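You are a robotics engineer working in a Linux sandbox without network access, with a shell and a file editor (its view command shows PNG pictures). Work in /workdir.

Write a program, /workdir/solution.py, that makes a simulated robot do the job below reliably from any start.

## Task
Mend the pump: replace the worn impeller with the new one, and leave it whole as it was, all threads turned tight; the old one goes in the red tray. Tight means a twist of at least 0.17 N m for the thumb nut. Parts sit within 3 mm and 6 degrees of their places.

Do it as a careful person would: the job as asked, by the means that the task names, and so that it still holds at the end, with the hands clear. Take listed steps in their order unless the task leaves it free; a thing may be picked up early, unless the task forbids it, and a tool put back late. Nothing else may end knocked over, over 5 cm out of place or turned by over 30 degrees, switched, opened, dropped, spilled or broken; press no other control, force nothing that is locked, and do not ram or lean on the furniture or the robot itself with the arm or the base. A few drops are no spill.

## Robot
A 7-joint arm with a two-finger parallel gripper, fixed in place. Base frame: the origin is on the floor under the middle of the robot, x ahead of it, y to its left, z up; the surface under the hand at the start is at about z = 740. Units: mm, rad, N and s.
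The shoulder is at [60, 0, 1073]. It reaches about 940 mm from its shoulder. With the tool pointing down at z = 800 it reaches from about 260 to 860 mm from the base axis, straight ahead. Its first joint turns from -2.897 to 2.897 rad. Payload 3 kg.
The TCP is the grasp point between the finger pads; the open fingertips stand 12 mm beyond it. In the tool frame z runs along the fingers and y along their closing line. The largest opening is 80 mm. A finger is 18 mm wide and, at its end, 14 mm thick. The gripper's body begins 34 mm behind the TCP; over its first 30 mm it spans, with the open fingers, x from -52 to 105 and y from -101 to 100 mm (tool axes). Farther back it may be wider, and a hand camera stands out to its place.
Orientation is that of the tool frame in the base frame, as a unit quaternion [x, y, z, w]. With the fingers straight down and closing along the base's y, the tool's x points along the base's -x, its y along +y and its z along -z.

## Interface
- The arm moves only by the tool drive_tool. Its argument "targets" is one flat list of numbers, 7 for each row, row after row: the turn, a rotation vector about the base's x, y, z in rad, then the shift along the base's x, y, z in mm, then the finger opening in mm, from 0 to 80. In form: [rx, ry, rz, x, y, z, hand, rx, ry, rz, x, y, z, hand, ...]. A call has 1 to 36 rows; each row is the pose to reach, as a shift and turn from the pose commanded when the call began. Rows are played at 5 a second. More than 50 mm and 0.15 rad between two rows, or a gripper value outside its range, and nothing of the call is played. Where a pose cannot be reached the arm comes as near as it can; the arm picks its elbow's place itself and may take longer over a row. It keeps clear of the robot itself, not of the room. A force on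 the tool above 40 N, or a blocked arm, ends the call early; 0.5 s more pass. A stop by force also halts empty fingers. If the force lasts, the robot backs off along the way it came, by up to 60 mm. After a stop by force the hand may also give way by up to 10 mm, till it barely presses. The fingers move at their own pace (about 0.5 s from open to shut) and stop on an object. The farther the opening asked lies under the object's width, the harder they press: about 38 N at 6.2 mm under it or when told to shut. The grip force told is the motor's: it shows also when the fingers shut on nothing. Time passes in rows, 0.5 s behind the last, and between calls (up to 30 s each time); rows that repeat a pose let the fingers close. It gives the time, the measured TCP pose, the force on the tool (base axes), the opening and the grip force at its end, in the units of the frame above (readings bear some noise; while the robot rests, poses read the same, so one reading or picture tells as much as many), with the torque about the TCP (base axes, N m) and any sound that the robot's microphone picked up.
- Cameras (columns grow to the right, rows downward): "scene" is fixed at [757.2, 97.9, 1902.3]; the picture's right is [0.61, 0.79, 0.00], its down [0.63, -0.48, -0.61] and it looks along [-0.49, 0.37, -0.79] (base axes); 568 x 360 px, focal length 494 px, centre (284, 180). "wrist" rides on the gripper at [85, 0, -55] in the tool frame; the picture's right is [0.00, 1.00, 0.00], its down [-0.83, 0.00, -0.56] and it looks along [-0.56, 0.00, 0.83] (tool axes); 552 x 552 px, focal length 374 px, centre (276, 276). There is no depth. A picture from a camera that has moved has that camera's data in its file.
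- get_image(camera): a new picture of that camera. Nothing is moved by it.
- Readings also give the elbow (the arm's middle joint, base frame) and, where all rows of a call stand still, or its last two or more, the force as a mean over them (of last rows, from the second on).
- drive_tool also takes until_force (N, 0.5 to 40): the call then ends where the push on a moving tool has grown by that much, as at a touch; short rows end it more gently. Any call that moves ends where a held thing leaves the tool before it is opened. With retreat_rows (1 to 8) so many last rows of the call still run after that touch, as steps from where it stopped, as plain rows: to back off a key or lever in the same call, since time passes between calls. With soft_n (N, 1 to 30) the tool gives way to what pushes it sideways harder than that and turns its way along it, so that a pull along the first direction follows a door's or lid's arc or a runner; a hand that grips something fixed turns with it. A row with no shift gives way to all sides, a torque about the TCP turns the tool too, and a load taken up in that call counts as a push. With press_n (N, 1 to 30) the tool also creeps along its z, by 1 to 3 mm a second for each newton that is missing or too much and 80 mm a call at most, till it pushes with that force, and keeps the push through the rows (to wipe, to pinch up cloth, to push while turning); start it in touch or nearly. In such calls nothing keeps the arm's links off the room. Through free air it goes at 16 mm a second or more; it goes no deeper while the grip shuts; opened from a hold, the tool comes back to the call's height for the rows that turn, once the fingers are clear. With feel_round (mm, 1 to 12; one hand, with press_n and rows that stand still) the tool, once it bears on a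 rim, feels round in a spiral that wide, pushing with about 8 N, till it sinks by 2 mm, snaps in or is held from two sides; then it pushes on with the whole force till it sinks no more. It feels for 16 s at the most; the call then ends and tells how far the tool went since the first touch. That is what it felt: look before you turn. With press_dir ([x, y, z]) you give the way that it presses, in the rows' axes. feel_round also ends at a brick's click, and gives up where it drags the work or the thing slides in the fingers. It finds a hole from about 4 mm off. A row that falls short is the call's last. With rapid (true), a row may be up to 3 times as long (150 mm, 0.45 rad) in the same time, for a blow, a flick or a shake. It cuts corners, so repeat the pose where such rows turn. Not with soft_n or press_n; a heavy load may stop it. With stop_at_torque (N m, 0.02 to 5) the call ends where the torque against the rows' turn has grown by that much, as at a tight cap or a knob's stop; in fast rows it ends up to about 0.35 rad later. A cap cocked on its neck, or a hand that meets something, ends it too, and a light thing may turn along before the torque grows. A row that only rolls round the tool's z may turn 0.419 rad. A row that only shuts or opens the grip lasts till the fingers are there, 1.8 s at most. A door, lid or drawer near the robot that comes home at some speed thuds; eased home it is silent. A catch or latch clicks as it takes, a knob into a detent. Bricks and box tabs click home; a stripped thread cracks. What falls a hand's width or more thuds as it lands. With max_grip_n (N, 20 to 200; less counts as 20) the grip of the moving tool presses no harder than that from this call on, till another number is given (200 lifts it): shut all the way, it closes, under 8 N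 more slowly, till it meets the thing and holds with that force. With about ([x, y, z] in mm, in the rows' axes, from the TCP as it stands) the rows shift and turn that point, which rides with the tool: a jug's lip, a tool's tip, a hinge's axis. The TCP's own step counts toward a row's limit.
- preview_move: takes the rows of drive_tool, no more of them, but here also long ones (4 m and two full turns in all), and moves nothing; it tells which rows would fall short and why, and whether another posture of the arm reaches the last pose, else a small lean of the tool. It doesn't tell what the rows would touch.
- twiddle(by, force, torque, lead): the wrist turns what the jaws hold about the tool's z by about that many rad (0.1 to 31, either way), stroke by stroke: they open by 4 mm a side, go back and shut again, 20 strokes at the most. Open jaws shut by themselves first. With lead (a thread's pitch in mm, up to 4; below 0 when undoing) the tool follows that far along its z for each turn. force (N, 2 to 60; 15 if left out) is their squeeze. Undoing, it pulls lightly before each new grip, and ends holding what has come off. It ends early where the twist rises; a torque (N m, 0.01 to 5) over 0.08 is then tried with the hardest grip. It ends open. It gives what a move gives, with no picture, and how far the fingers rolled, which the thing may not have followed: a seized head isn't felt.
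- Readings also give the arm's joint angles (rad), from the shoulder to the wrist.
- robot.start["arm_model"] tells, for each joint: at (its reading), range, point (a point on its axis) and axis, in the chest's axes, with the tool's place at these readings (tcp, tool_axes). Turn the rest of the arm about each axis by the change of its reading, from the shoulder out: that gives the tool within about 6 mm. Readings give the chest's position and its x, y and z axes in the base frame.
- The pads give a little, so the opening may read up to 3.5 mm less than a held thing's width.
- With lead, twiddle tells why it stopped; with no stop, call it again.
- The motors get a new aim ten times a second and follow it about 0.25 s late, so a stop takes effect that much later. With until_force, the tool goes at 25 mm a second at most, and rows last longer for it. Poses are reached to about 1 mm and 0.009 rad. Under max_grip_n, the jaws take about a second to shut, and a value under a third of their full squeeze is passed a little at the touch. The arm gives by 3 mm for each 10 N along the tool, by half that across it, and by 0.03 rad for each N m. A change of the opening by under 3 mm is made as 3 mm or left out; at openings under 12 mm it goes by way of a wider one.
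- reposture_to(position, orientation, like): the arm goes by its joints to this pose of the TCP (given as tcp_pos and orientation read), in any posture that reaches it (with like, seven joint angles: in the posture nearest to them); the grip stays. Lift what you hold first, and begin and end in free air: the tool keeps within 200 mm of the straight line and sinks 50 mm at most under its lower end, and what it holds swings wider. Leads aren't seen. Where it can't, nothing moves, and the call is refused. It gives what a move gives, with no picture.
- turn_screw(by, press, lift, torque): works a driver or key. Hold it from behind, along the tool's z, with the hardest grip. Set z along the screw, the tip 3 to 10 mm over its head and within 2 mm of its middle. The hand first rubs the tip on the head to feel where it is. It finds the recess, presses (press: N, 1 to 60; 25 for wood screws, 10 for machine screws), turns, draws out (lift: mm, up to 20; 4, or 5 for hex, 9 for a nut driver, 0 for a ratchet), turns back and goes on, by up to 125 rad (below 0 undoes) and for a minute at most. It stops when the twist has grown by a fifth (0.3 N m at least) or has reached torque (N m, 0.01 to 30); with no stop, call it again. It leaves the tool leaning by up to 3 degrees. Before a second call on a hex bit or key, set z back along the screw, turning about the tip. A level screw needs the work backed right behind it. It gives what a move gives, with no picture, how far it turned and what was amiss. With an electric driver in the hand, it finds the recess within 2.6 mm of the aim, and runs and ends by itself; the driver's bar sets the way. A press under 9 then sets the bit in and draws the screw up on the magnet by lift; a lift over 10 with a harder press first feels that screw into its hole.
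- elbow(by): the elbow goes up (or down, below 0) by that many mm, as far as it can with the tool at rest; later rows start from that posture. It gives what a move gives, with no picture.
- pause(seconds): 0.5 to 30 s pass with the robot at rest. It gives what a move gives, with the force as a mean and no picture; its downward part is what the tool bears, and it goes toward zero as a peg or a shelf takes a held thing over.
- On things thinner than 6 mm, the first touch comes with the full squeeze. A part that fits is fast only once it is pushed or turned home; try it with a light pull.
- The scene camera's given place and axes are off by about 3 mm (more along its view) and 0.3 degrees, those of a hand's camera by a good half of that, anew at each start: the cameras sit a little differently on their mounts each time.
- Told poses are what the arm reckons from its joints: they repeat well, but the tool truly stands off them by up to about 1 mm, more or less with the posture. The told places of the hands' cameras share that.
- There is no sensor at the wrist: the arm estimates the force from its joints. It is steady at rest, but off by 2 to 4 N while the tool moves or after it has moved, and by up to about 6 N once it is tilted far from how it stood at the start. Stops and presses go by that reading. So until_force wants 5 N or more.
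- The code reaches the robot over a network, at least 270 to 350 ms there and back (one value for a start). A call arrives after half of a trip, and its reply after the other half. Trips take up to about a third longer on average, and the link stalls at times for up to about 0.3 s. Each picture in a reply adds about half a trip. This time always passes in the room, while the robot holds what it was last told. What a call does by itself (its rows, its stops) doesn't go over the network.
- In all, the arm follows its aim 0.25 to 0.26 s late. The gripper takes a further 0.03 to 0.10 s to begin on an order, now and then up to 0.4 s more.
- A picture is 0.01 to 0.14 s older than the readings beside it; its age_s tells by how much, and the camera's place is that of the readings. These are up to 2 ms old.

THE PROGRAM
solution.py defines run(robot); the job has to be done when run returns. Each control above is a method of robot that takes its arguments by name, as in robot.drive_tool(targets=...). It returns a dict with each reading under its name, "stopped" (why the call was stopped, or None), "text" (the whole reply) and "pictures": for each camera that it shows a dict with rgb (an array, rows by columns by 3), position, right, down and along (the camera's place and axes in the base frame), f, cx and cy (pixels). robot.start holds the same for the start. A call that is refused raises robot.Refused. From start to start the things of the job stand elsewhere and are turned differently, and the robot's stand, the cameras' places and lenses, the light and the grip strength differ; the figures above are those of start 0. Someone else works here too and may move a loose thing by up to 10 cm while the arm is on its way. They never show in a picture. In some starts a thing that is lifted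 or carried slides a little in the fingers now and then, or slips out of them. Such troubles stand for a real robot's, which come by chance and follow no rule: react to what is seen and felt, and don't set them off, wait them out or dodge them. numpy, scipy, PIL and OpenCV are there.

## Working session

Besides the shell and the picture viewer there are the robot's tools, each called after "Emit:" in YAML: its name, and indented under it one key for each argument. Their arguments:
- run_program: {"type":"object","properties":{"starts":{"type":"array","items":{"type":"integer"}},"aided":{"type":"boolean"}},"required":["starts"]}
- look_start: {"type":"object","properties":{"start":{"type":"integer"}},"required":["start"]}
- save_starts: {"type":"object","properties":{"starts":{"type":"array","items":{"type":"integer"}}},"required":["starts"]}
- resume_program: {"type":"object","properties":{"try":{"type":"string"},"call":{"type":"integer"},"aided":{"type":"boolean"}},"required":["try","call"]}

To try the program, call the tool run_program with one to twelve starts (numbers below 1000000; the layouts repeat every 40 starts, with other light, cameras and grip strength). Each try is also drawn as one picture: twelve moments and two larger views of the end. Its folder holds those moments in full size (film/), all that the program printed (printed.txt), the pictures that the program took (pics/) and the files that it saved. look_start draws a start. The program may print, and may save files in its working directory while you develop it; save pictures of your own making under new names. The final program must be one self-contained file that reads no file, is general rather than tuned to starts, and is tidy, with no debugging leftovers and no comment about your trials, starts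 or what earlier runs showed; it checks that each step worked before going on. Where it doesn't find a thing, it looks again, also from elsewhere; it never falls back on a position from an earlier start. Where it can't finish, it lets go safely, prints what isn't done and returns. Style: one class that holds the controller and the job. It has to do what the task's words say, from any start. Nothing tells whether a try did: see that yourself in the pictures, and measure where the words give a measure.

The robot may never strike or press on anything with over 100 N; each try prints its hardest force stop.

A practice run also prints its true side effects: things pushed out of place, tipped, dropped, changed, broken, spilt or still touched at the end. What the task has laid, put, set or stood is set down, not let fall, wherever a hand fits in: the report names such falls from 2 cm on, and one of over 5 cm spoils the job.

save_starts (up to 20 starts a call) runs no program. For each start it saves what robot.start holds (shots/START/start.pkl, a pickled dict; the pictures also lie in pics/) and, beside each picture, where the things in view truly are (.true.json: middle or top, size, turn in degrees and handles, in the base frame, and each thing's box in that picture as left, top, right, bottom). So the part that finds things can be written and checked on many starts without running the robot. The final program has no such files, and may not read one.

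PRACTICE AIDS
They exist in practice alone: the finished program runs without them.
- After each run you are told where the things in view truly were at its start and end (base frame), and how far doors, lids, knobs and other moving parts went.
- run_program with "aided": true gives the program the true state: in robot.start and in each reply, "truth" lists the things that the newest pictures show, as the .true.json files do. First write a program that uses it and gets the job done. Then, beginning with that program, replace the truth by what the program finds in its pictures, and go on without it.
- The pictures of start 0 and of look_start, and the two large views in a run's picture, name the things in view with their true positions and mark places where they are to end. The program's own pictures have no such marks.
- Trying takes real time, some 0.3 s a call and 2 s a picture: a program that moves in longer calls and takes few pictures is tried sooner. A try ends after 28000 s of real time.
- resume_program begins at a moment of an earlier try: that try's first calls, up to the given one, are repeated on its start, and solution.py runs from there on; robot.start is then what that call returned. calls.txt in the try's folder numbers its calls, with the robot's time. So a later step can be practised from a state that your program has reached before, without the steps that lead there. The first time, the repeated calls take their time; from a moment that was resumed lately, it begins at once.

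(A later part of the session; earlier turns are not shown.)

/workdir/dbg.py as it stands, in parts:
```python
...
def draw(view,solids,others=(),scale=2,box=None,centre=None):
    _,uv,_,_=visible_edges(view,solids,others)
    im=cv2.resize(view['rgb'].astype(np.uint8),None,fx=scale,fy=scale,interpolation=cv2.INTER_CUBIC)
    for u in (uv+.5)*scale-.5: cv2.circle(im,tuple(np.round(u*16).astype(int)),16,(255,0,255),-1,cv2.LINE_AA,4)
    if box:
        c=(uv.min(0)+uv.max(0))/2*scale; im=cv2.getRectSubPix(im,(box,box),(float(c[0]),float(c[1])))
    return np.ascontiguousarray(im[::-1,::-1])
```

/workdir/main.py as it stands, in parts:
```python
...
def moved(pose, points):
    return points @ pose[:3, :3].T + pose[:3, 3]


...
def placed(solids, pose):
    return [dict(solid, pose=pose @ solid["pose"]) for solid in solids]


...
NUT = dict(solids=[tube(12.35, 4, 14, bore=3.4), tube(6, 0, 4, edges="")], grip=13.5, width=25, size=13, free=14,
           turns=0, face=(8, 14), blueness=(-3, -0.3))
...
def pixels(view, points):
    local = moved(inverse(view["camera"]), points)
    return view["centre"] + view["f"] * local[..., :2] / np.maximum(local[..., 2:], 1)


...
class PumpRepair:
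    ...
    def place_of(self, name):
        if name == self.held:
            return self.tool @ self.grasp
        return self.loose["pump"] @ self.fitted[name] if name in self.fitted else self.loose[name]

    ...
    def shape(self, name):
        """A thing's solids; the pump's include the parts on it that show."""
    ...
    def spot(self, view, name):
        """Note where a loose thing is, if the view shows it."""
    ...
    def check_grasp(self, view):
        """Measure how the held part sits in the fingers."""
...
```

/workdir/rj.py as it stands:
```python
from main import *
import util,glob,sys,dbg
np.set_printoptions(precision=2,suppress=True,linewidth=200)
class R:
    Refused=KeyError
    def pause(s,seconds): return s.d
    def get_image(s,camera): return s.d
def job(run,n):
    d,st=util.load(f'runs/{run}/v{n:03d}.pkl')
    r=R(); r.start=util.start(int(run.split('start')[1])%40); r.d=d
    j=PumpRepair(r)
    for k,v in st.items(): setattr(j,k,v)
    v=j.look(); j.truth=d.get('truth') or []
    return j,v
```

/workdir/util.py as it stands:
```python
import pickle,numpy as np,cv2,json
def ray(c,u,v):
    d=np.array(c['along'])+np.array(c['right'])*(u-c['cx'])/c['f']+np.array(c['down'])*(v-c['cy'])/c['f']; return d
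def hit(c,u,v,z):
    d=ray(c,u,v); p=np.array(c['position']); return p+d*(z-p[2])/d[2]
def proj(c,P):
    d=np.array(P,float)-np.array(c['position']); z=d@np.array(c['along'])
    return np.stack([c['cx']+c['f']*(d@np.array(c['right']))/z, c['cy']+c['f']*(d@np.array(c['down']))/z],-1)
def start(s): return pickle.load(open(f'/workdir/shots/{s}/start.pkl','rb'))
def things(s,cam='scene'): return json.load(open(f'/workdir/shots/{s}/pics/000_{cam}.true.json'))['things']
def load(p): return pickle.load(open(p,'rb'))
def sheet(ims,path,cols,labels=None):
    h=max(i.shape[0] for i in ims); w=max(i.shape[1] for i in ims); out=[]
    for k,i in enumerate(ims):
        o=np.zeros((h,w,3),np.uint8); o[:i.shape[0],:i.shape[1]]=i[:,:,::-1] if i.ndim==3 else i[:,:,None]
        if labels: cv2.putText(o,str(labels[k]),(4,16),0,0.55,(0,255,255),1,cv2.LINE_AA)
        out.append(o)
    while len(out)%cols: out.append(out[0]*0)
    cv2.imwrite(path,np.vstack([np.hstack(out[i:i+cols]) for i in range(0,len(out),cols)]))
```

Emit:
run_program:
  starts: [7,8,13,22,1,2,4,5,6,9,11,12]
  aided: true

```text
start 7: the program ran to its end; ended at 796 s after 344 calls; force stops 0; side effects: none; picture: runs/025_start7/film.png
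truly, at the start (base frame, mm): pump motor middle [535.0, 579.0, 806.0], turned -65.0 degrees; pump seal middle [535.0, 579.0, 808.0], turned -65.0 degrees; new impeller middle [478.0, 461.0, 761.0], turned -72.0 degrees; pump housing middle [524.0, 574.0, 839.0], turned -65.0 degrees; thumb nut middle [515.0, 622.0, 856.0], turned -65.0 degrees; thumb nut middle [556.0, 536.0, 856.0], turned -65.0 degrees; red tray top [742.0, 327.0, 753.0], turned 82.0 degrees
truly, at the end (base frame, mm): pump motor middle [535.0, 576.0, 806.0], turned -65.0 degrees; pump seal middle [535.0, 576.0, 808.0], turned -65.0 degrees; pump housing middle [525.0, 571.0, 839.0], turned -65.0 degrees; thumb nut middle [515.0, 620.0, 856.0], turned 146.0 degrees; thumb nut middle [556.0, 533.0, 856.0], turned -127.0 degrees; worn impeller middle [744.0, 327.0, 765.0], turned 8.0 degrees; red tray top [742.0, 327.0, 753.0], turned 82.0 degrees; drain pump board middle [584.0, 535.0, 744.0], turned -43.0 degrees
The pump is mended.

start 8: the program ran to its end; ended at 724 s after 376 calls; force stops 0; side effects: none; picture: runs/025_start8/film.png
truly, at the start (base frame, mm): pump motor middle [73.0, 626.0, 806.0], turned -6.0 degrees; pump seal middle [73.0, 626.0, 808.0], turned -6.0 degrees; new impeller middle [203.0, 563.0, 761.0], turned -175.0 degrees; pump housing middle [72.0, 614.0, 839.0], turned -6.0 degrees; thumb nut middle [25.0, 631.0, 856.0], turned -6.0 degrees; thumb nut middle [121.0, 621.0, 856.0], turned -6.0 degrees; red tray top [371.0, 540.0, 753.0], turned 133.0 degrees; tray middle [371.0, 540.0, 760.0], turned -137.0 degrees; drain pump board middle [182.0, 693.0, 744.0], turned -4.0 degrees
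truly, at the end (base frame, mm): pump motor middle [73.0, 626.0, 806.0], turned -5.0 degrees; pump seal middle [73.0, 626.0, 808.0], turned -5.0 degrees; pump housing middle [72.0, 615.0, 839.0], turned -5.0 degrees; thumb nut middle [25.0, 631.0, 857.0], turned 105.0 degrees; thumb nut middle [121.0, 621.0, 856.0], turned -98.0 degrees; worn impeller middle [370.0, 541.0, 765.0], turned 64.0 degrees; red tray top [371.0, 540.0, 753.0], turned 133.0 degrees; drain pump board middle [182.0, 693.0, 744.0], turned -4.0 degrees; tray middle [371.0, 540.0, 760.0], turned -137.0 degrees
551 s: stopped in row 5: the held thing left the tool; the commanded pose is now the measured one
595 s: the right nut caught on its way down
623 s: the right nut doesn't show in its place
667 s: the right nut doesn't show in its place
693 s: the right nut caught on its way down
721 s: the right nut doesn't show in its place
Not done: screw on the right nut; tighten the nuts; put the pump back

start 13: the program ran to its end; ended at 779 s after 357 calls; force stops 0; side effects: none; picture: runs/025_start13/film.png
truly, at the start (base frame, mm): pump motor middle [827.0, 1.0, 806.0], turned -135.0 degrees; new impeller middle [816.0, -167.0, 761.0], turned 110.0 degrees; pump housing middle [819.0, 10.0, 839.0], turned -135.0 degrees; thumb nut middle [861.0, 35.0, 856.0], turned -135.0 degrees; thumb nut middle [793.0, -33.0, 856.0], turned -135.0 degrees; red tray top [721.0, -252.0, 753.0], turned 85.0 degrees
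truly, at the end (base frame, mm): pump motor middle [823.0, -2.0, 806.0], turned -136.0 degrees; pump seal middle [823.0, -2.0, 808.0], turned -136.0 degrees; pump housing middle [815.0, 6.0, 839.0], turned -136.0 degrees; thumb nut middle [857.0, 32.0, 856.0], turned 159.0 degrees; thumb nut middle [788.0, -35.0, 856.0], turned -129.0 degrees; worn impeller middle [723.0, -254.0, 765.0], turned -94.0 degrees; red tray top [721.0, -252.0, 753.0], turned 85.0 degrees; drain pump board middle [868.0, -87.0, 744.0], turned -90.0 degrees; tray middle [721.0, -252.0, 760.0], turned 175.0 degrees
The pump is mended.

start 22: the program ran to its end; ended at 763 s after 416 calls; force stops 0; side effects: none; picture: runs/025_start22/film.png
truly, at the start (base frame, mm): pump motor middle [162.0, 694.0, 806.0], turned 27.0 degrees; pump seal middle [162.0, 694.0, 808.0], turned 27.0 degrees; new impeller middle [330.0, 705.0, 761.0], turned 109.0 degrees; pump housing middle [167.0, 683.0, 839.0], turned 27.0 degrees; thumb nut middle [119.0, 672.0, 856.0], turned 27.0 degrees; thumb nut middle [205.0, 716.0, 856.0], turned 27.0 degrees; red tray top [461.0, 748.0, 753.0], turned -87.0 degrees
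truly, at the end (base frame, mm): pump motor middle [162.0, 694.0, 806.0], turned 27.0 degrees; pump seal middle [162.0, 694.0, 808.0], turned 27.0 degrees; pump housing middle [168.0, 684.0, 839.0], turned 27.0 degrees; thumb nut middle [119.0, 672.0, 857.0], turned 158.0 degrees; thumb nut middle [205.0, 716.0, 856.0], turned 156.0 degrees; worn impeller middle [455.0, 742.0, 765.0], turned 46.0 degrees; red tray top [462.0, 748.0, 753.0], turned -87.0 degrees; drain pump board middle [189.0, 796.0, 744.0], turned 3.0 degrees
437 s: stopped in row 3: the held thing left the tool; the commanded pose is now the measured one
563 s: stopped in row 5: the held thing left the tool; the commanded pose is now the measured one
619 s: the right nut doesn't show in its place
662 s: the right nut doesn't show in its place
688 s: the right nut caught on its way down
716 s: the right nut doesn't show in its place
760 s: the right nut doesn't show in its place
Not done: screw on the right nut; tighten the nuts; put the pump back

start 1: the program ran to its end; ended at 813 s after 376 calls; force stops 0; side effects: none; picture: runs/025_start1/film.png
truly, at the start (base frame, mm): pump motor middle [47.0, 615.0, 806.0], turned -20.0 degrees; pump seal middle [47.0, 615.0, 808.0], turned -20.0 degrees; new impeller middle [314.0, 609.0, 761.0], turned 55.0 degrees; pump housing middle [43.0, 604.0, 839.0], turned -20.0 degrees; thumb nut middle [2.0, 632.0, 856.0], turned -20.0 degrees; thumb nut middle [92.0, 599.0, 856.0], turned -20.0 degrees; red tray top [412.0, 626.0, 753.0], turned -91.0 degrees
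truly, at the end (base frame, mm): pump motor middle [46.0, 614.0, 806.0], turned -22.0 degrees; pump seal middle [46.0, 614.0, 808.0], turned -22.0 degrees; pump housing middle [40.0, 602.0, 839.0], turned -23.0 degrees; thumb nut middle [1.0, 632.0, 856.0], turned 154.0 degrees; thumb nut middle [90.0, 595.0, 856.0], turned 32.0 degrees; worn impeller middle [413.0, 627.0, 765.0], turned 18.0 degrees; red tray top [412.0, 626.0, 753.0], turned -91.0 degrees; drain pump board middle [144.0, 691.0, 744.0], turned -1.0 degrees
266 s: stopped in row 1: the held thing left the tool; the commanded pose is now the measured one
The pump is mended.

start 2: the program ran to its end; ended at 753 s after 333 calls; force stops 0; side effects: none; picture: runs/025_start2/film.png
truly, at the start (base frame, mm): pump motor middle [525.0, 517.0, 806.0], turned -52.0 degrees; pump seal middle [525.0, 517.0, 808.0], turned -52.0 degrees; new impeller middle [465.0, 378.0, 761.0], turned 64.0 degrees; pump housing middle [516.0, 509.0, 839.0], turned -52.0 degrees; thumb nut middle [496.0, 555.0, 856.0], turned -52.0 degrees; thumb nut middle [555.0, 479.0, 856.0], turned -52.0 degrees; red tray top [626.0, 343.0, 753.0], turned -99.0 degrees
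truly, at the end (base frame, mm): pump motor middle [523.0, 515.0, 806.0], turned -52.0 degrees; pump seal middle [523.0, 515.0, 808.0], turned -52.0 degrees; pump housing middle [514.0, 508.0, 839.0], turned -52.0 degrees; thumb nut middle [493.0, 553.0, 856.0], turned 168.0 degrees; thumb nut middle [553.0, 478.0, 856.0], turned -136.0 degrees; worn impeller middle [628.0, 345.0, 765.0], turned 9.0 degrees; red tray top [626.0, 343.0, 753.0], turned -99.0 degrees; drain pump board middle [555.0, 490.0, 744.0], turned -45.0 degrees; tray middle [626.0, 343.0, 760.0], turned -9.0 degrees
The pump is mended.

start 4: the program ran to its end; ended at 587 s after 304 calls; force stops 0; side effects: none; picture: runs/025_start4/film.png
truly, at the start (base frame, mm): pump motor middle [57.0, 740.0, 806.0], turned 5.0 degrees; new impeller middle [168.0, 612.0, 761.0], turned 36.0 degrees; pump housing middle [59.0, 727.0, 839.0], turned 5.0 degrees; thumb nut middle [10.0, 735.0, 856.0], turned 5.0 degrees; thumb nut middle [105.0, 744.0, 856.0], turned 5.0 degrees; red tray top [270.0, 668.0, 753.0], turned -173.0 degrees
truly, at the end (base frame, mm): pump motor middle [56.0, 740.0, 806.0], turned 5.0 degrees; pump seal middle [56.0, 740.0, 808.0], turned 5.0 degrees; pump housing middle [56.0, 729.0, 839.0], turned 5.0 degrees; thumb nut middle [8.0, 736.0, 857.0], turned 164.0 degrees; thumb nut middle [-14.0, 614.0, 756.0], turned -34.0 degrees; worn impeller middle [271.0, 670.0, 765.0], turned -8.0 degrees; red tray top [270.0, 668.0, 753.0], turned -173.0 degrees; drain pump board middle [38.0, 753.0, 744.0], turned -1.0 degrees; tray middle [270.0, 668.0, 760.0], turned -83.0 degrees
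523 s: the right nut caught on its way down
533 s: the right nut caught on its way down
542 s: the right nut caught on its way down
552 s: the right nut caught on its way down
561 s: the right nut caught on its way down
570 s: the right nut caught on its way down
Not done: screw on the right nut; tighten the nuts; put the pump back

start 5: the program ran to its end; ended at 1311 s after 566 calls; force stops 0; side effects: none; picture: runs/025_start5/film.png
truly, at the start (base frame, mm): pump motor middle [613.0, 102.0, 806.0], turned -110.0 degrees; pump seal middle [613.0, 102.0, 808.0], turned -110.0 degrees; new impeller middle [571.0, -59.0, 761.0], turned 159.0 degrees; pump housing middle [601.0, 106.0, 839.0], turned -110.0 degrees; thumb nut middle [629.0, 147.0, 856.0], turned -110.0 degrees; thumb nut middle [596.0, 57.0, 856.0], turned -110.0 degrees; red tray top [553.0, -169.0, 753.0], turned 179.0 degrees; tray middle [553.0, -169.0, 760.0], turned -91.0 degrees; drain pump board middle [697.0, 19.0, 744.0], turned -92.0 degrees
truly, at the end (base frame, mm): pump motor middle [591.0, 94.0, 806.0], turned -126.0 degrees; pump seal middle [591.0, 94.0, 808.0], turned -126.0 degrees; pump housing middle [581.0, 101.0, 839.0], turned -126.0 degrees; thumb nut middle [620.0, 133.0, 856.0], turned -147.0 degrees; thumb nut middle [563.0, 55.0, 856.0], turned -147.0 degrees; worn impeller middle [555.0, -170.0, 765.0], turned -63.0 degrees; red tray top [553.0, -169.0, 753.0], turned 179.0 degrees; drain pump board middle [697.0, 20.0, 744.0], turned -92.0 degrees; tray middle [553.0, -169.0, 760.0], turned -91.0 degrees
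431 s: stopped in row 3: the held thing left the tool; the commanded pose is now the measured one
448 s: stopped in row 3: the held thing left the tool; the commanded pose is now the measured one
787 s: the right nut isn't tight
918 s: the right nut isn't tight
1049 s: the right nut isn't tight
1182 s: the right nut isn't tight
1216 s: stopped in row 12: the held thing left the tool; the commanded pose is now the measured one
1304 s: the pump is nowhere to be seen
Not done: tighten the nuts; put the pump back

start 6: the program ran to its end; ended at 774 s after 355 calls; force stops 0; side effects: none; picture: runs/025_start6/film.png
truly, at the start (base frame, mm): pump motor middle [504.0, -466.0, 806.0], turned -167.0 degrees; pump seal middle [504.0, -466.0, 808.0], turned -167.0 degrees; new impeller middle [231.0, -587.0, 761.0], turned 180.0 degrees; pump housing middle [501.0, -454.0, 839.0], turned -167.0 degrees; thumb nut middle [551.0, -456.0, 856.0], turned -167.0 degrees; thumb nut middle [457.0, -477.0, 856.0], turned -167.0 degrees; red tray top [255.0, -713.0, 753.0], turned 98.0 degrees
truly, at the end (base frame, mm): pump motor middle [504.0, -466.0, 806.0], turned -168.0 degrees; pump seal middle [504.0, -466.0, 808.0], turned -168.0 degrees; pump housing middle [502.0, -454.0, 839.0], turned -169.0 degrees; thumb nut middle [551.0, -456.0, 856.0], turned 178.0 degrees; thumb nut middle [457.0, -475.0, 856.0], turned 102.0 degrees; drain pump board middle [460.0, -559.0, 744.0], turned -135.0 degrees
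282 s: stopped in row 7: the held thing left the tool; the commanded pose is now the measured one
545 s: the right nut caught on its way down
The pump is mended.

start 9: the program ran to its end; ended at 383 s after 178 calls; force stops 0; side effects: dp worn is still touched; picture: runs/025_start9/film.png
truly, at the start (base frame, mm): pump motor middle [525.0, -445.0, 806.0], turned -136.0 degrees; pump seal middle [525.0, -445.0, 808.0], turned -136.0 degrees; new impeller middle [400.0, -486.0, 761.0], turned 18.0 degrees; pump housing middle [516.0, -436.0, 839.0], turned -136.0 degrees; thumb nut middle [559.0, -411.0, 856.0], turned -136.0 degrees; thumb nut middle [490.0, -478.0, 856.0], turned -136.0 degrees; red tray top [226.0, -707.0, 753.0], turned 135.0 degrees; tray middle [226.0, -707.0, 760.0], turned -135.0 degrees
truly, at the end (base frame, mm): pump motor middle [523.0, -445.0, 806.0], turned -135.0 degrees; pump seal middle [523.0, -445.0, 808.0], turned -135.0 degrees; new impeller middle [400.0, -486.0, 761.0], turned 18.0 degrees; pump housing middle [403.0, -614.0, 777.0], turned -153.0 degrees; thumb nut middle [615.0, -300.0, 756.0], turned 147.0 degrees; thumb nut middle [678.0, -372.0, 756.0], turned 114.0 degrees; worn impeller middle [416.0, -341.0, 1064.0], turned -89.0 degrees; red tray top [226.0, -707.0, 753.0], turned 135.0 degrees; drain pump board middle [460.0, -559.0, 744.0], turned -135.0 degrees
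319 s: the fingers didn't close on the worn impeller
330 s: the fingers didn't close on the worn impeller
343 s: the fingers didn't close on the worn impeller
355 s: the fingers didn't close on the worn impeller
367 s: the fingers didn't close on the worn impeller
379 s: the fingers didn't close on the worn impeller
Not done: put the worn impeller in the tray; fit the new impeller; fit the housing; screw on the left nut; screw on the right nut; tighten the nuts; put the pump back

start 11: the program ran to its end; ended at 661 s after 335 calls; force stops 1, the hardest at 40 N; side effects: none; picture: runs/025_start11/film.png
truly, at the start (base frame, mm): pump motor middle [132.0, 668.0, 806.0], turned -8.0 degrees; pump seal middle [132.0, 668.0, 808.0], turned -8.0 degrees; new impeller middle [272.0, 579.0, 761.0], turned 131.0 degrees; pump housing middle [130.0, 656.0, 839.0], turned -8.0 degrees; thumb nut middle [85.0, 675.0, 856.0], turned -8.0 degrees; thumb nut middle [180.0, 661.0, 856.0], turned -8.0 degrees; red tray top [367.0, 657.0, 753.0], turned -90.0 degrees
truly, at the end (base frame, mm): pump motor middle [132.0, 669.0, 806.0], turned -7.0 degrees; pump seal middle [133.0, 670.0, 808.0], turned -7.0 degrees; pump housing middle [131.0, 658.0, 839.0], turned -7.0 degrees; thumb nut middle [84.0, 675.0, 857.0], turned 11.0 degrees; thumb nut middle [-31.0, 724.0, 756.0], turned -135.0 degrees; worn impeller middle [369.0, 658.0, 765.0], turned 21.0 degrees; red tray top [367.0, 657.0, 753.0], turned -90.0 degrees; drain pump board middle [97.0, 715.0, 744.0], turned 0.0 degrees; tray middle [367.0, 657.0, 760.0], turned 0.0 degrees
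322 s: the fingers didn't close on the worn impeller
334 s: the fingers didn't close on the worn impeller
500 s: stopped in row 22: the force on the tool passed its limit at 40 N (the readings are from after the stop); the commanded pose is now the measured one
590 s: the right nut caught on its way down
600 s: the right nut caught on its way down
610 s: the right nut caught on its way down
620 s: the right nut caught on its way down
630 s: the right nut caught on its way down
640 s: the right nut caught on its way down
Not done: screw on the right nut; tighten the nuts; put the pump back

start 12: the program ran to its end; ended at 788 s after 345 calls; force stops 0; side effects: none; picture: runs/025_start12/film.png
truly, at the start (base frame, mm): pump motor middle [189.0, 750.0, 806.0], turned -20.0 degrees; pump seal middle [189.0, 750.0, 808.0], turned -20.0 degrees; new impeller middle [350.0, 604.0, 761.0], turned 68.0 degrees; pump housing middle [185.0, 738.0, 839.0], turned -20.0 degrees; thumb nut middle [144.0, 766.0, 856.0], turned -20.0 degrees; thumb nut middle [235.0, 734.0, 856.0], turned -20.0 degrees; red tray top [484.0, 696.0, 753.0], turned -89.0 degrees; tray middle [484.0, 696.0, 760.0], turned 1.0 degrees
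truly, at the end (base frame, mm): pump motor middle [188.0, 751.0, 806.0], turned -19.0 degrees; pump seal middle [188.0, 751.0, 808.0], turned -19.0 degrees; pump housing middle [185.0, 740.0, 839.0], turned -20.0 degrees; thumb nut middle [143.0, 767.0, 856.0], turned 142.0 degrees; thumb nut middle [234.0, 735.0, 856.0], turned 168.0 degrees; worn impeller middle [479.0, 691.0, 765.0], turned 46.0 degrees; red tray top [484.0, 696.0, 753.0], turned -89.0 degrees; drain pump board middle [213.0, 751.0, 744.0], turned 1.0 degrees
440 s: the left nut caught on its way down
The pump is mended.
```

```bash
cd /workdir; awk '$1>505 && $1<545' runs/025_start4/log.txt | cut -c1-200; echo; awk '$1>395 && $1<412' runs/025_start4/log.txt | cut -c1-200; echo; awk '$1>470 && $1<605' runs/025_start11/log.txt | cut -c1-200
```

```text
 506.3    drive {'max_grip_n': 45} [76.1, 611.6, 763.4] aim [ 76.77 611.4  763.22] F [-0.1, 0.7, 2.5] Tz 0.12 w 24.1 34.1 q7 -0.033  
 509.1 LOOK 49 [76.2, 611.9, 778.2] w 24.1
 509.1    grasp right nut 0.81 [-0.18 -0.6  13.74] tilt 0.011 err [0.9  0.04 0.46] 132.9 0
 518.4 LOOK 50 [104.6, 743.3, 884.3] w 24.1
 518.4    grasp right nut 0.76 [-0.01 -0.7  13.75] tilt 0.012 err [0.47 0.17 0.56] 132.8 1
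 518.4    match pump 0.67 [ 56.13 739.77 749.86] err [ 0.13 -0.23  0.86] -0.0 0
 522.0    drive {'until_force': 6} [103.5, 744.2, 875.5] aim [103.91 744.1  865.74] F [0.8, -0.9, -0.8] Tz -0.12 w 24.1 34.1 q7 -1.442 stopped in row 5: the force on the tool changed by 
 523.2 RECOVER right nut
 528.0 LOOK 51 [103.7, 744.5, 884.7] w 24.1
 528.0    grasp right nut 0.76 [ 0.31 -0.52 13.93] tilt 0.011 err [0.02 0.29 0.78] 132.8 1
 528.0    match pump 0.71 [ 56.24 739.67 749.81] err [ 0.24 -0.33  0.81] -0.0 0
 531.4    drive {'until_force': 6} [104.3, 744.2, 875.5] aim [103.86 744.35 865.8 ] F [-1.5, -0.6, -1.0] Tz 0.1 w 24.1 33.5 q7 -1.44 stopped in row 5: the force on the tool changed by 
 532.6 RECOVER right nut
 537.4 LOOK 52 [103.9, 744.0, 884.8] w 24.1
 537.4    grasp right nut 0.74 [ 0.08 -0.4  13.73] tilt 0.019 err [ 1.   -0.19  1.08] 132.4 2
 537.4    match pump 0.68 [ 56.28 739.7  749.66] err [ 0.28 -0.3   0.66] 0.1 0
 540.8    drive {'until_force': 6} [103.7, 744.7, 876.4] aim [104.22 744.74 865.38] F [1.0, 0.4, -0.2] Tz -0.2 w 24.1 34.4 q7 -1.433 stopped in row 5: the force on the tool changed by 
 542.0 RECOVER right nut

 399.1 LOOK 39 [55.4, 739.6, 906.7] w 36.3
 399.1    match pump 0.62 [ 56.8  740.04 749.9 ] err [1.8  0.04 0.9 ] -0.6 0
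 399.1    match housing 0.64 [ 56.34 739.26 812.04] err [ 1.18 -0.72  1.04] 0.2 0
 399.1 STEP start_nut left nut
 403.9 LOOK 40 [-13.0, 612.4, 882.7] w 41.2
 403.9    match left nut 0.7 [-13.14 612.17 749.12] err [0.86 0.17 0.12] 161.8 0
 406.9 LOOK 41 [-13.1, 612.1, 794.9] w 41.2
 406.9    match left nut 0.76 [-13.04 612.75 749.07] err [0.96 0.75 0.07] 161.6 0
 406.9    match left nut 0.71 [-13.09 611.79 749.92] err [ 0.91 -0.21  0.92] 161.5 0
 410.4    drive {'until_force': 10} [-12.7, 612.2, 763.4] aim [-13.18 611.79 763.42] F [0.9, 0.8, 0.0] Tz 0.08 w 41.2 0.1 q7 0.134  
 411.8    drive {'max_grip_n': 45} [-12.7, 612.1, 763.5] aim [-13.18 611.79 763.42] F [0.0, 0.8, -0.5] Tz -0.03 w 23.8 33.9 q7 0.127  

 473.1 LOOK 46 [83.6, 675.3, 907.5] w 37.2
 473.1    match pump 0.75 [131.73 668.98 745.21] err [-0.27 -0.02 -3.79] -0.3 0
 473.1    match left nut 0.8 [ 84.04 675.37 851.73] err [ 0.04  0.37 -3.27] 136.6 0
 484.2 LOOK 47 [83.4, 675.5, 894.8] w 34.0
 484.2    match pump 0.74 [131.56 668.84 745.19] err [-0.44 -0.16 -3.81] -0.0 0
 484.2    match left nut 0.79 [ 83.81 674.8  851.56] err [-0.19 -0.2  -3.44] 137.0 0
 487.2    drive {'until_force': 10} [84.0, 674.5, 861.9] aim [ 83.81 674.8  862.02] F [0.3, -1.0, 1.0] Tz 0.03 w 34.0 0.1 q7 -2.951  
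 494.9    drive {'max_grip_n': 20} [84.4, 674.6, 862.2] aim [ 83.81 674.8  862.02] F [-0.9, 0.5, -2.0] Tz 0.12 w 32.8 0.0 q7 -2.953  
 500.4    drive {'max_grip_n': 20} [84.4, 674.9, 861.2] aim [ 83.81 674.8  862.02] F [0.2, 0.2, 0.6] Tz -0.02 w 33.0 0.0 q7 0.424 stopped in row 22: the force on the tool passed it 
 500.4 RECOVER None
 507.4 LOOK 48 [83.6, 675.1, 896.6] w 36.0
 507.4    match pump 0.67 [132.4  669.77 745.61] err [ 0.4   0.77 -3.39] -0.3 0
 507.4    match left nut 0.76 [ 84.18 676.58 849.84] err [ 0.18  1.58 -3.16] -33.3 0
 516.5 LOOK 49 [84.2, 676.6, 895.5] w 33.0
 516.5    match pump 0.65 [132.59 669.22 745.66] err [ 0.59  0.22 -3.34] 0.1 0
 516.5    match left nut 0.83 [ 84.34 675.13 850.67] err [ 0.34  0.13 -2.33] -32.9 0
 519.5    drive {'until_force': 10} [84.4, 675.8, 863.1] aim [ 84.34 675.13 862.75] F [-1.0, 0.4, -0.2] Tz 0.13 w 33.0 0.1 q7 -2.974  
 526.8    drive {'max_grip_n': 20} [84.7, 674.8, 862.5] aim [ 84.34 675.13 862.75] F [-1.4, -0.5, -0.1] Tz 0.06 w 33.2 0.0 q7 -2.991  
 534.3    drive {'max_grip_n': 20} [84.4, 674.9, 862.2] aim [ 84.34 675.13 862.75] F [0.1, 0.6, -0.1] Tz 0.0 w 32.8 0.2 q7 -2.986  
 542.0    drive {'max_grip_n': 20} [84.4, 675.2, 862.9] aim [ 84.34 675.13 862.75] F [-0.2, -0.2, 1.1] Tz 0.08 w 32.8 0.1 q7 -2.972  
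 549.7    drive {'max_grip_n': 20} [84.7, 675.1, 862.7] aim [ 84.34 675.13 862.75] F [0.9, -0.3, 1.1] Tz 0.0 w 32.8 0.0 q7 -2.974  
 559.4 LOOK 50 [85.3, 676.2, 897.7] w 35.8
 559.4    match pump 0.75 [132.39 669.48 745.62] err [ 0.39  0.48 -3.38] -0.2 0
 559.4    match left nut 0.75 [ 84.44 676.38 846.74] err [ 0.44  1.38 -3.26] -18.2 0
 559.4 STEP start_nut right nut
 564.3 LOOK 51 [31.2, 559.2, 881.1] w 40.8
 564.3    match right nut 0.72 [ 31.22 559.71 747.99] err [-0.78 -0.29 -1.01] 152.1 0
 567.9 LOOK 52 [31.8, 560.0, 793.7] w 40.8
 567.9    match right nut 0.68 [ 31.56 559.03 747.95] err [-0.44 -0.97 -1.05] 152.1 0
 567.9    match right nut 0.71 [ 31.56 560.54 746.65] err [-0.44  0.54 -2.35] 152.2 0
 571.6    drive {'until_force': 10} [31.0, 560.9, 761.5] aim [ 31.61 560.6  760.15] F [-0.1, -1.5, 5.2] Tz -0.02 w 40.8 0.1 q7 0.089  
 573.0    drive {'max_grip_n': 45} [30.6, 561.2, 761.4] aim [ 31.61 560.6  760.15] F [0.2, -1.9, 6.3] Tz -0.01 w 24.0 42.2 q7 0.082  
 575.9 LOOK 53 [32.0, 560.3, 774.8] w 24.0
 575.9    grasp right nut 0.77 [ 0.19 -0.48 15.49] tilt 0.015 err [ 0.47  1.16 -2.69] 152.6 0
 585.0 LOOK 54 [179.5, 664.0, 882.4] w 24.0
 585.0    grasp right nut 0.78 [ 0.16 -0.72 15.38] tilt 0.009 err [-1.25  0.83 -2.97] 152.3 1
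 585.0    match pump 0.69 [130.99 669.69 745.56] err [-1.01  0.69 -3.44] 0.5 0
 588.6    drive {'until_force': 6} [178.7, 663.9, 873.2] aim [178.82 664.48 862.9 ] F [0.3, -0.2, -0.4] Tz 0.09 w 24.0 41.7 q7 -1.347 stopped in row 4: the force on the tool changed by 
 589.9 RECOVER right nut
 595.1 LOOK 55 [178.1, 664.6, 881.4] w 24.0
 595.1    grasp right nut 0.76 [-0.16 -0.64 15.35] tilt 0.019 err [-0.71  1.58 -2.93] 152.2 1
 595.1    match pump 0.68 [130.87 669.49 745.45] err [-1.13  0.49 -3.55] 0.5 0
 598.8    drive {'until_force': 6} [179.2, 664.3, 874.1] aim [179.12 664.35 862.7 ] F [-1.0, -0.6, -0.6] Tz 0.12 w 24.0 42.0 q7 -1.344 stopped in row 4: the force on the tool changed by 
 600.1 RECOVER right nut
```

```bash
cd /workdir; cat > a6.py <<'EOF'
from rj import *
ims=[];lab=[]
for run,n in (('025_start4',51),('025_start4',53),('025_start11',55),('025_start11',57)):
    j,v=job(run,n); j.check_grasp(v); j.spot(v,'pump')
    S=placed(j.shape('pump'),j.loose['pump'])+placed(NUT['solids'],j.place_of(j.held))
    im=dbg.draw(v,S,scale=3)
    c=(551-pixels(v,moved(j.loose['pump'],np.array([40,0,100.]))))*3
    ims.append(cv2.getRectSubPix(im,(800,700),(float(c[0]),float(c[1])))); lab.append(f'{run} {n}')
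util.sheet(ims,'tmp/a.png',2,lab)
EOF
python3 a6.py
```

```text
(no output)
```

View /workdir/tmp/a.png

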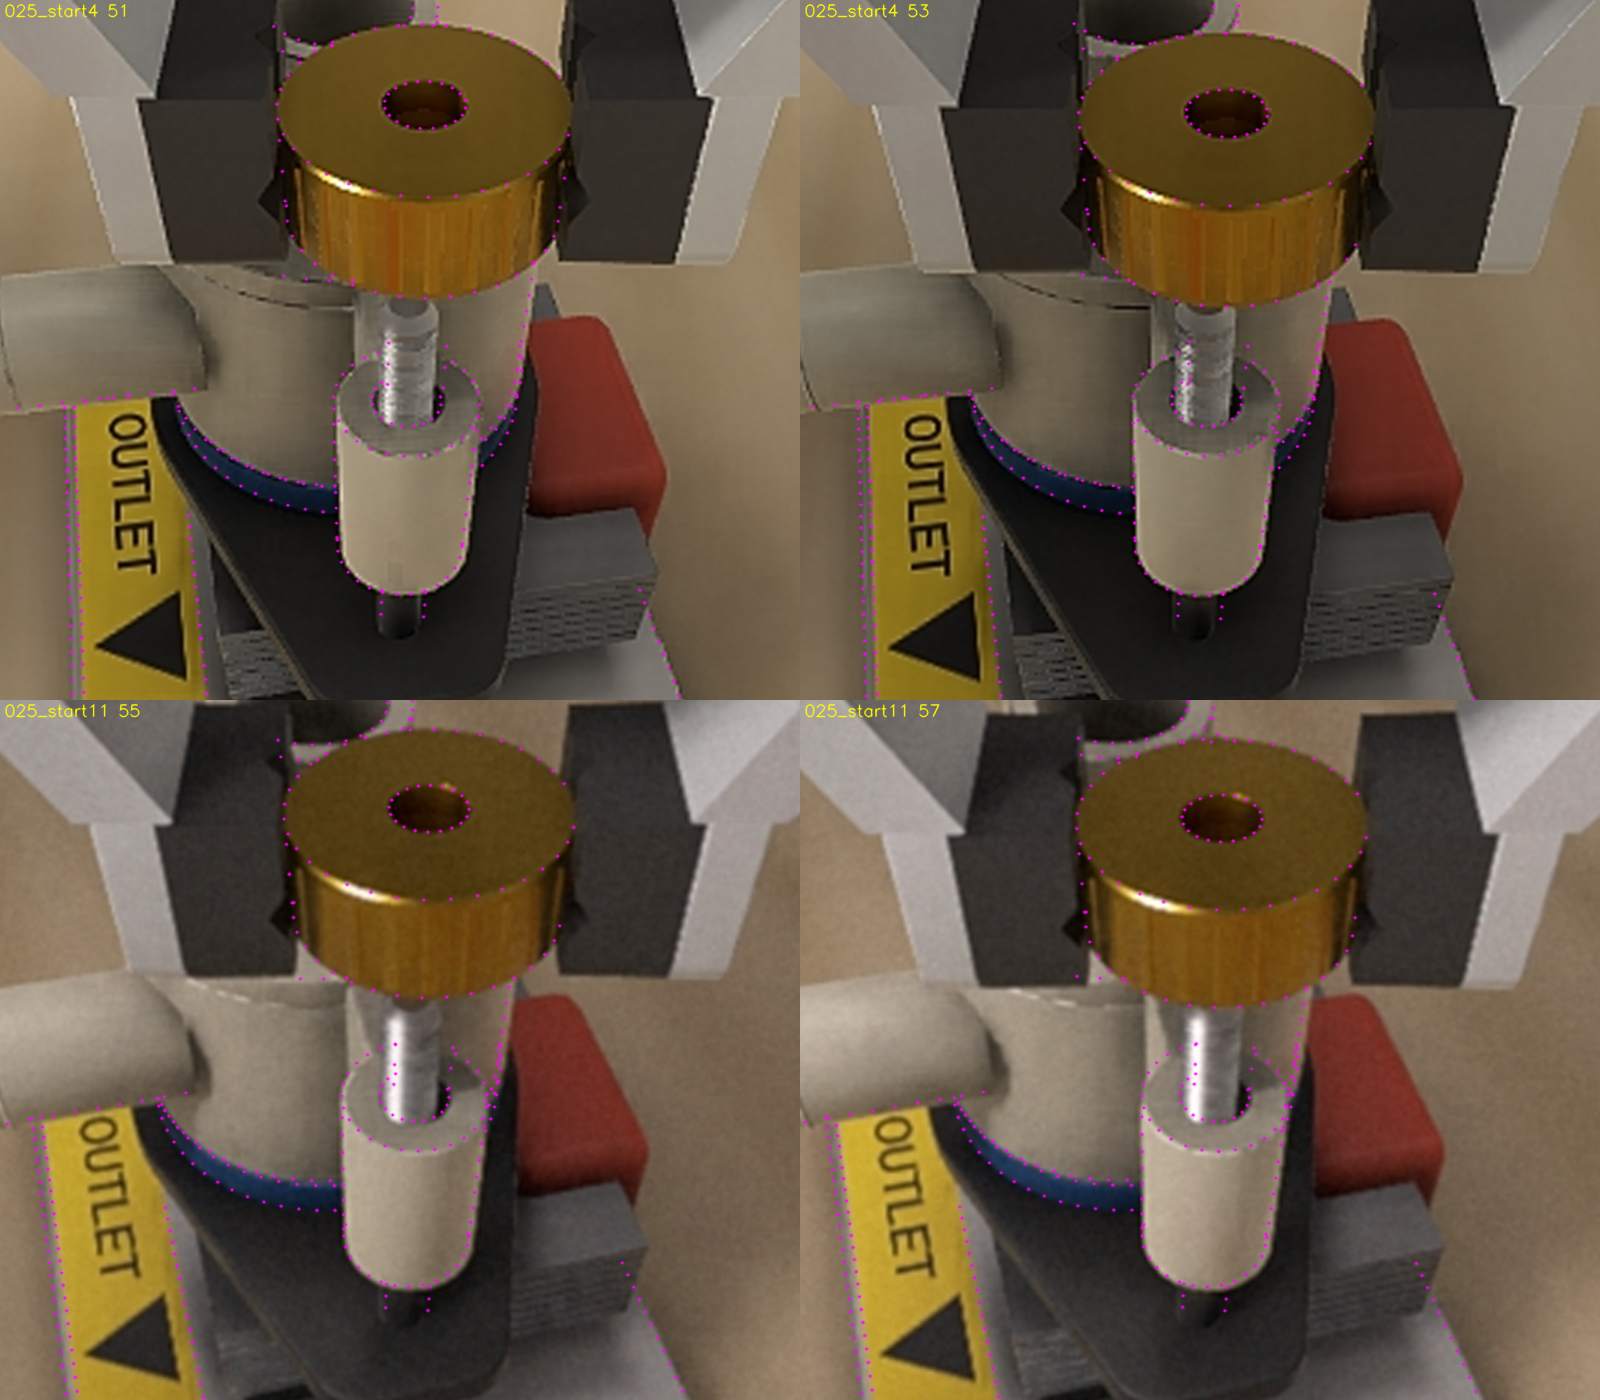

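```bash
cd /workdir; awk '$1>540 && $1<626' runs/025_start8/log.txt | cut -c1-170; echo; awk '$1>425 && $1<500' runs/025_start5/log.txt | grep -v "drive {'max" | cut -c1-170; echo; awk '$1>735 && $1<790' runs/025_start5/log.txt | cut -c1-260
```

```text
 540.4 LOOK 48 [-72.4, 716.2, 793.8] w 40.8
 540.4    match right nut 0.77 [-71.93 715.71 748.24] err [ 0.07  0.71 -0.76] 154.2 0
 540.4    match right nut 0.74 [-73.19 715.76 749.31] err [-1.19  0.76  0.31] 154.3 0
 543.9    drive {'until_force': 10} [-73.2, 715.1, 763.3] aim [-73.14 715.75 762.81] F [-1.0, -0.3, -0.4] Tz -0.21 w 40.8 0.0 q7 1.574  
 545.3    drive {'max_grip_n': 45} [-73.1, 714.8, 762.4] aim [-73.14 715.75 762.81] F [-1.0, -0.6, 0.2] Tz -0.18 w 23.8 44.5 q7 1.574  
 548.1 LOOK 49 [-73.0, 714.7, 777.8] w 23.8
 548.1    grasp right nut 0.78 [-1.42  0.42 13.96] tilt 0.012 err [ 0.39  0.15 -0.16] 154.0 1
 550.7    drive {} [-73.7, 715.1, 896.9] aim [-73.   714.7  897.24] F [0.4, -0.6, -0.3] Tz -0.18 w 0.0 27.6 q7 1.606 stopped in row 5: the held thing left the tool; th 
 550.7 RECOVER right nut
 556.5 LOOK 50 [-71.9, 715.5, 882.4] w 40.9
 556.5    NOMATCH right nut 0.0 COLOUR [-72.13 715.99 748.74] err [-8.13 51.99 -0.26] -101.0 180
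 556.5    match right nut 0.7 [-64.95 664.13 745.09] err [-0.95  0.13 -3.91] -110.0 180
 556.5    match right nut 0.48 [ 23.15 590.65 747.99] err [  -1.85  -40.35 -102.01] -105.0 0
 562.2 LOOK 51 [-65.5, 664.2, 878.6] w 40.9
 562.2    match right nut 0.73 [-64.9  664.34 745.04] err [-0.9   0.34 -3.96] -110.0 180
 565.4 LOOK 52 [-64.5, 663.7, 790.4] w 40.9
 565.4    match right nut 0.58 [-64.42 664.03 744.92] err [-0.42  0.03 -4.08] -110.0 180
 565.4    match right nut 0.54 [-64.86 664.27 745.15] err [-0.86  0.27 -3.85] -110.0 180
 569.0    drive {'until_force': 10} [-64.7, 664.9, 760.8] aim [-64.86 664.28 758.65] F [-0.5, -1.0, 4.3] Tz -0.13 w 41.1 0.6 q7 1.552  
 570.4    drive {'max_grip_n': 45} [-64.6, 665.7, 760.8] aim [-64.86 664.28 758.65] F [-0.6, 0.1, 3.9] Tz -0.27 w 23.6 43.8 q7 1.553  
 573.2 LOOK 53 [-65.3, 664.3, 773.4] w 23.6
 573.2    grasp right nut 0.55 [-0.55  0.08  7.93] tilt 0.508 err [ 0.23 -0.61  3.47] -116.0 179
 587.9 LOOK 54 [124.2, 620.3, 875.9] w 23.6
 587.9    grasp right nut 0.51 [-2.19  0.54 17.69] tilt 0.47 err [-7.14  3.19  3.51] -109.1 151
 587.9    match pump 0.67 [ 71.62 626.07 748.24] err [-1.38  0.07 -0.76] -0.2 0
 593.2    drive {'until_force': 6} [121.8, 620.9, 874.1] aim [121.64 620.5  868.1 ] F [-0.7, 0.3, 0.4] Tz 0.01 w 23.6 44.9 q7 -1.206 stopped in row 6: the force on the to
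 594.7 RECOVER right nut
 599.6 LOOK 55 [121.5, 620.2, 887.5] w 23.6
 599.6    grasp right nut 0.49 [-1.44  0.27 16.35] tilt 0.049 err [-1.99  0.88 -3.76] -113.9 175
 599.6    match pump 0.71 [ 71.68 625.91 748.27] err [-1.32 -0.09 -0.73] -0.2 0
 603.6    drive {'until_force': 6} [120.7, 621.3, 866.5] aim [120.4  621.03 866.84] F [-0.2, 0.6, -0.2] Tz 0.3 w 23.6 44.0 q7 -1.157  
 607.7 LOOK 56 [120.8, 620.6, 906.3] w 37.5
 607.7    match pump 0.7 [ 71.64 626.02 748.1 ] err [-1.36  0.02 -0.9 ] -0.3 0
 607.7    NOMATCH right nut 0.28 COLOUR [119.77 622.22 853.91] err [-1.23  1.22  4.91] 92.7 180
 612.6 LOOK 57 [119.0, 623.1, 900.0] w 37.5
 612.6    match pump 0.73 [ 72.02 626.87 748.02] err [-0.98  0.87 -0.98] -0.5 0
 612.6    NOMATCH right nut 0.23 COLOUR [120.88 622.29 854.95] err [-0.12  1.29  5.95] 92.5 180
 617.1 LOOK 58 [120.4, 622.9, 899.6] w 37.5
 617.1    match pump 0.73 [ 71.55 626.57 748.13] err [-1.45  0.57 -0.87] -0.5 0
 617.1    NOMATCH right nut 0.21 COLOUR [119.91 622.7  853.94] err [-1.09  1.7   4.94] 92.5 180
 622.7 LOOK 59 [119.8, 622.5, 899.4] w 37.5
 622.7    match pump 0.77 [ 72.2  626.78 748.11] err [-0.8   0.78 -0.89] -0.6 0
 622.7    NOMATCH right nut 0.21 COLOUR [120.54 621.94 855.71] err [-0.46  0.94  6.71] 92.4 180
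 622.7 RECOVER None

 427.7    drive {'until_force': 10} [684.2, -49.5, 763.6] aim [683.94 -50.11 763.51] F [-1.0, 0.8, 1.1] Tz 0.06 w 41.3 0.0 q7 -0.801  
 430.8    drive {} [684.4, -49.3, 778.5] aim [683.94 -50.11 778.51] F [-0.1, 1.1, 0.7] Tz -0.19 w 0.0 17.6 q7 -0.796 stopped in row 3: the held thing left the tool; th 
 430.8 RECOVER left nut
 437.6 LOOK 42 [683.9, -49.8, 883.6] w 41.0
 437.6    match left nut 0.81 [683.64 -48.89 749.88] err [-0.36  1.11  0.88] 134.7 0
 440.8 LOOK 43 [683.5, -48.3, 795.1] w 41.0
 440.8    match left nut 0.69 [683.91 -48.95 749.85] err [-0.09  1.05  0.85] 134.7 0
 440.8    match left nut 0.69 [683.62 -49.02 750.04] err [-0.38  0.98  1.04] 134.7 0
 444.4    drive {'until_force': 10} [684.2, -49.5, 763.9] aim [683.63 -49.02 763.54] F [-1.0, 0.1, 1.3] Tz 0.17 w 41.0 0.0 q7 -0.785  
 447.5    drive {} [684.4, -48.8, 778.6] aim [683.63 -49.02 778.54] F [0.5, 0.5, -0.6] Tz -0.14 w 0.0 19.4 q7 -0.798 stopped in row 3: the held thing left the tool; th 
 447.5 RECOVER left nut
 454.8 LOOK 44 [684.2, -49.1, 884.0] w 41.0
 454.8    match left nut 0.8 [683.96 -48.16 749.86] err [-0.04  0.84  0.86] 134.7 0
 458.2 LOOK 45 [683.6, -48.0, 794.8] w 41.0
 458.2    match left nut 0.71 [684.36 -48.07 749.83] err [0.36 0.93 0.83] 134.7 0
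 458.2    match left nut 0.7 [683.84 -48.29 750.28] err [-0.16  0.71  1.28] 134.7 0
 461.8    drive {'until_force': 10} [684.5, -47.8, 763.9] aim [683.84 -48.29 763.78] F [0.3, 0.0, 2.3] Tz 0.17 w 41.0 0.1 q7 -0.785  
 466.1 LOOK 46 [684.5, -48.1, 778.8] w 23.7
 466.1    grasp left nut 0.76 [ 0.45  0.68 13.69] tilt 0.009 err [-0.23  0.21  1.11] 134.7 0
 473.6 LOOK 47 [628.0, 147.6, 885.2] w 23.7
 473.6    grasp left nut 0.8 [ 0.09  0.5  17.69] tilt 0.005 err [-0.44  0.98  1.51] 134.9 1
 473.6    match pump 0.68 [611.26 102.56 749.31] err [-0.74  0.56  0.31] 0.0 0
 477.6    drive {'until_force': 6} [628.2, 147.7, 873.1] aim [628.19 147.06 869.35] F [-0.3, 1.9, 2.1] Tz 0.03 w 23.7 33.1 q7 -0.775 stopped in row 6: the force on the to
 481.8 LOOK 48 [628.4, 146.8, 913.5] w 36.6
 481.8    match pump 0.75 [611.02 102.55 749.41] err [-0.98  0.55  0.41] 0.2 0
 481.8    match left nut 0.82 [627.35 147.85 855.99] err [-0.65  0.85  0.99] 0.2 0
 488.8 LOOK 49 [627.4, 147.9, 899.5] w 33.6
 488.8    match pump 0.78 [610.58 102.38 749.19] err [-1.42  0.38  0.19] 0.4 0
 488.8    match left nut 0.91 [626.99 147.81 855.71] err [-1.01  0.81  0.71] 0.4 0
 491.8    drive {'until_force': 10} [626.7, 148.5, 866.3] aim [626.99 147.81 866.29] F [-0.4, 1.0, 2.8] Tz 0.06 w 33.6 0.1 q7 -3.108  

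 735.5    drive {'max_grip_n': 38} [592.8, 58.0, 866.5] aim [592.5   58.56 866.31] F [-1.2, 0.5, 1.9] Tz -0.14 w 33.0 0.1 q7 -3.15  
 739.4 LOOK 63 [627.2, 147.8, 899.6] w 33.0
 739.4    match pump 0.81 [609.33 102.73 749.39] err [-1.67 -0.27  0.39] -0.5 0
 739.4    match left nut 0.92 [627.26 147.53 849.54] err [-0.74  0.53  0.54] 12.6 0
 742.3    drive {'until_force': 10} [627.4, 147.2, 866.3] aim [627.26 147.53 866.54] F [-1.6, 1.3, 3.7] Tz -0.09 w 33.0 0.0 q7 -3.107  
 749.7    drive {'max_grip_n': 38} [627.2, 147.3, 866.8] aim [627.26 147.53 866.54] F [-0.4, 0.9, 1.3] Tz -0.24 w 33.1 0.1 q7 -3.103  
 759.9 LOOK 64 [626.8, 147.2, 901.3] w 36.2
 759.9    match pump 0.65 [610.91 101.07 749.18] err [-1.09  0.07  0.18] -0.3 0
 759.9    match left nut 0.79 [630.14 145.4  849.82] err [0.14 0.4  0.82] 14.7 0
 765.0 LOOK 65 [630.1, 145.4, 899.4] w 33.1
 765.0    match pump 0.72 [610.4  101.01 749.49] err [-1.6   0.01  0.49] -0.4 0
 765.0    match left nut 0.79 [629.5  144.66 850.83] err [-0.5  -0.34  1.83] 14.6 0
 767.9    drive {'until_force': 10} [630.0, 143.6, 866.4] aim [629.5  144.66 866.77] F [0.5, 0.2, 0.1] Tz 0.07 w 33.1 0.0 q7 -0.876  
 767.9    twiddle {'by': 3, 'force': 40, 'torque': 0.25, 'lead': 1.0} the twist at the wrist rose to the torque asked for [0.09, 0.18, -0.22] , 0.2, 1073.0] chest axes: [[1.0, 0.0, 0.0], [0.0, 1.0, 0.0], [0.0, 0.0, 1.0]] fingers rolled: 0.0 strokes: 2 stopped:
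 781.0    twist left nut True
 786.7 LOOK 66 [590.6, 56.7, 900.5] w 37.0
 786.7    match pump 0.64 [611.33 101.73 749.07] err [-0.67  0.73  0.07] -0.1 0
 786.7    match right nut 0.81 [591.5   57.55 850.44] err [-1.5   0.55  1.44] 18.9 0
 786.7 RECOVER None
```

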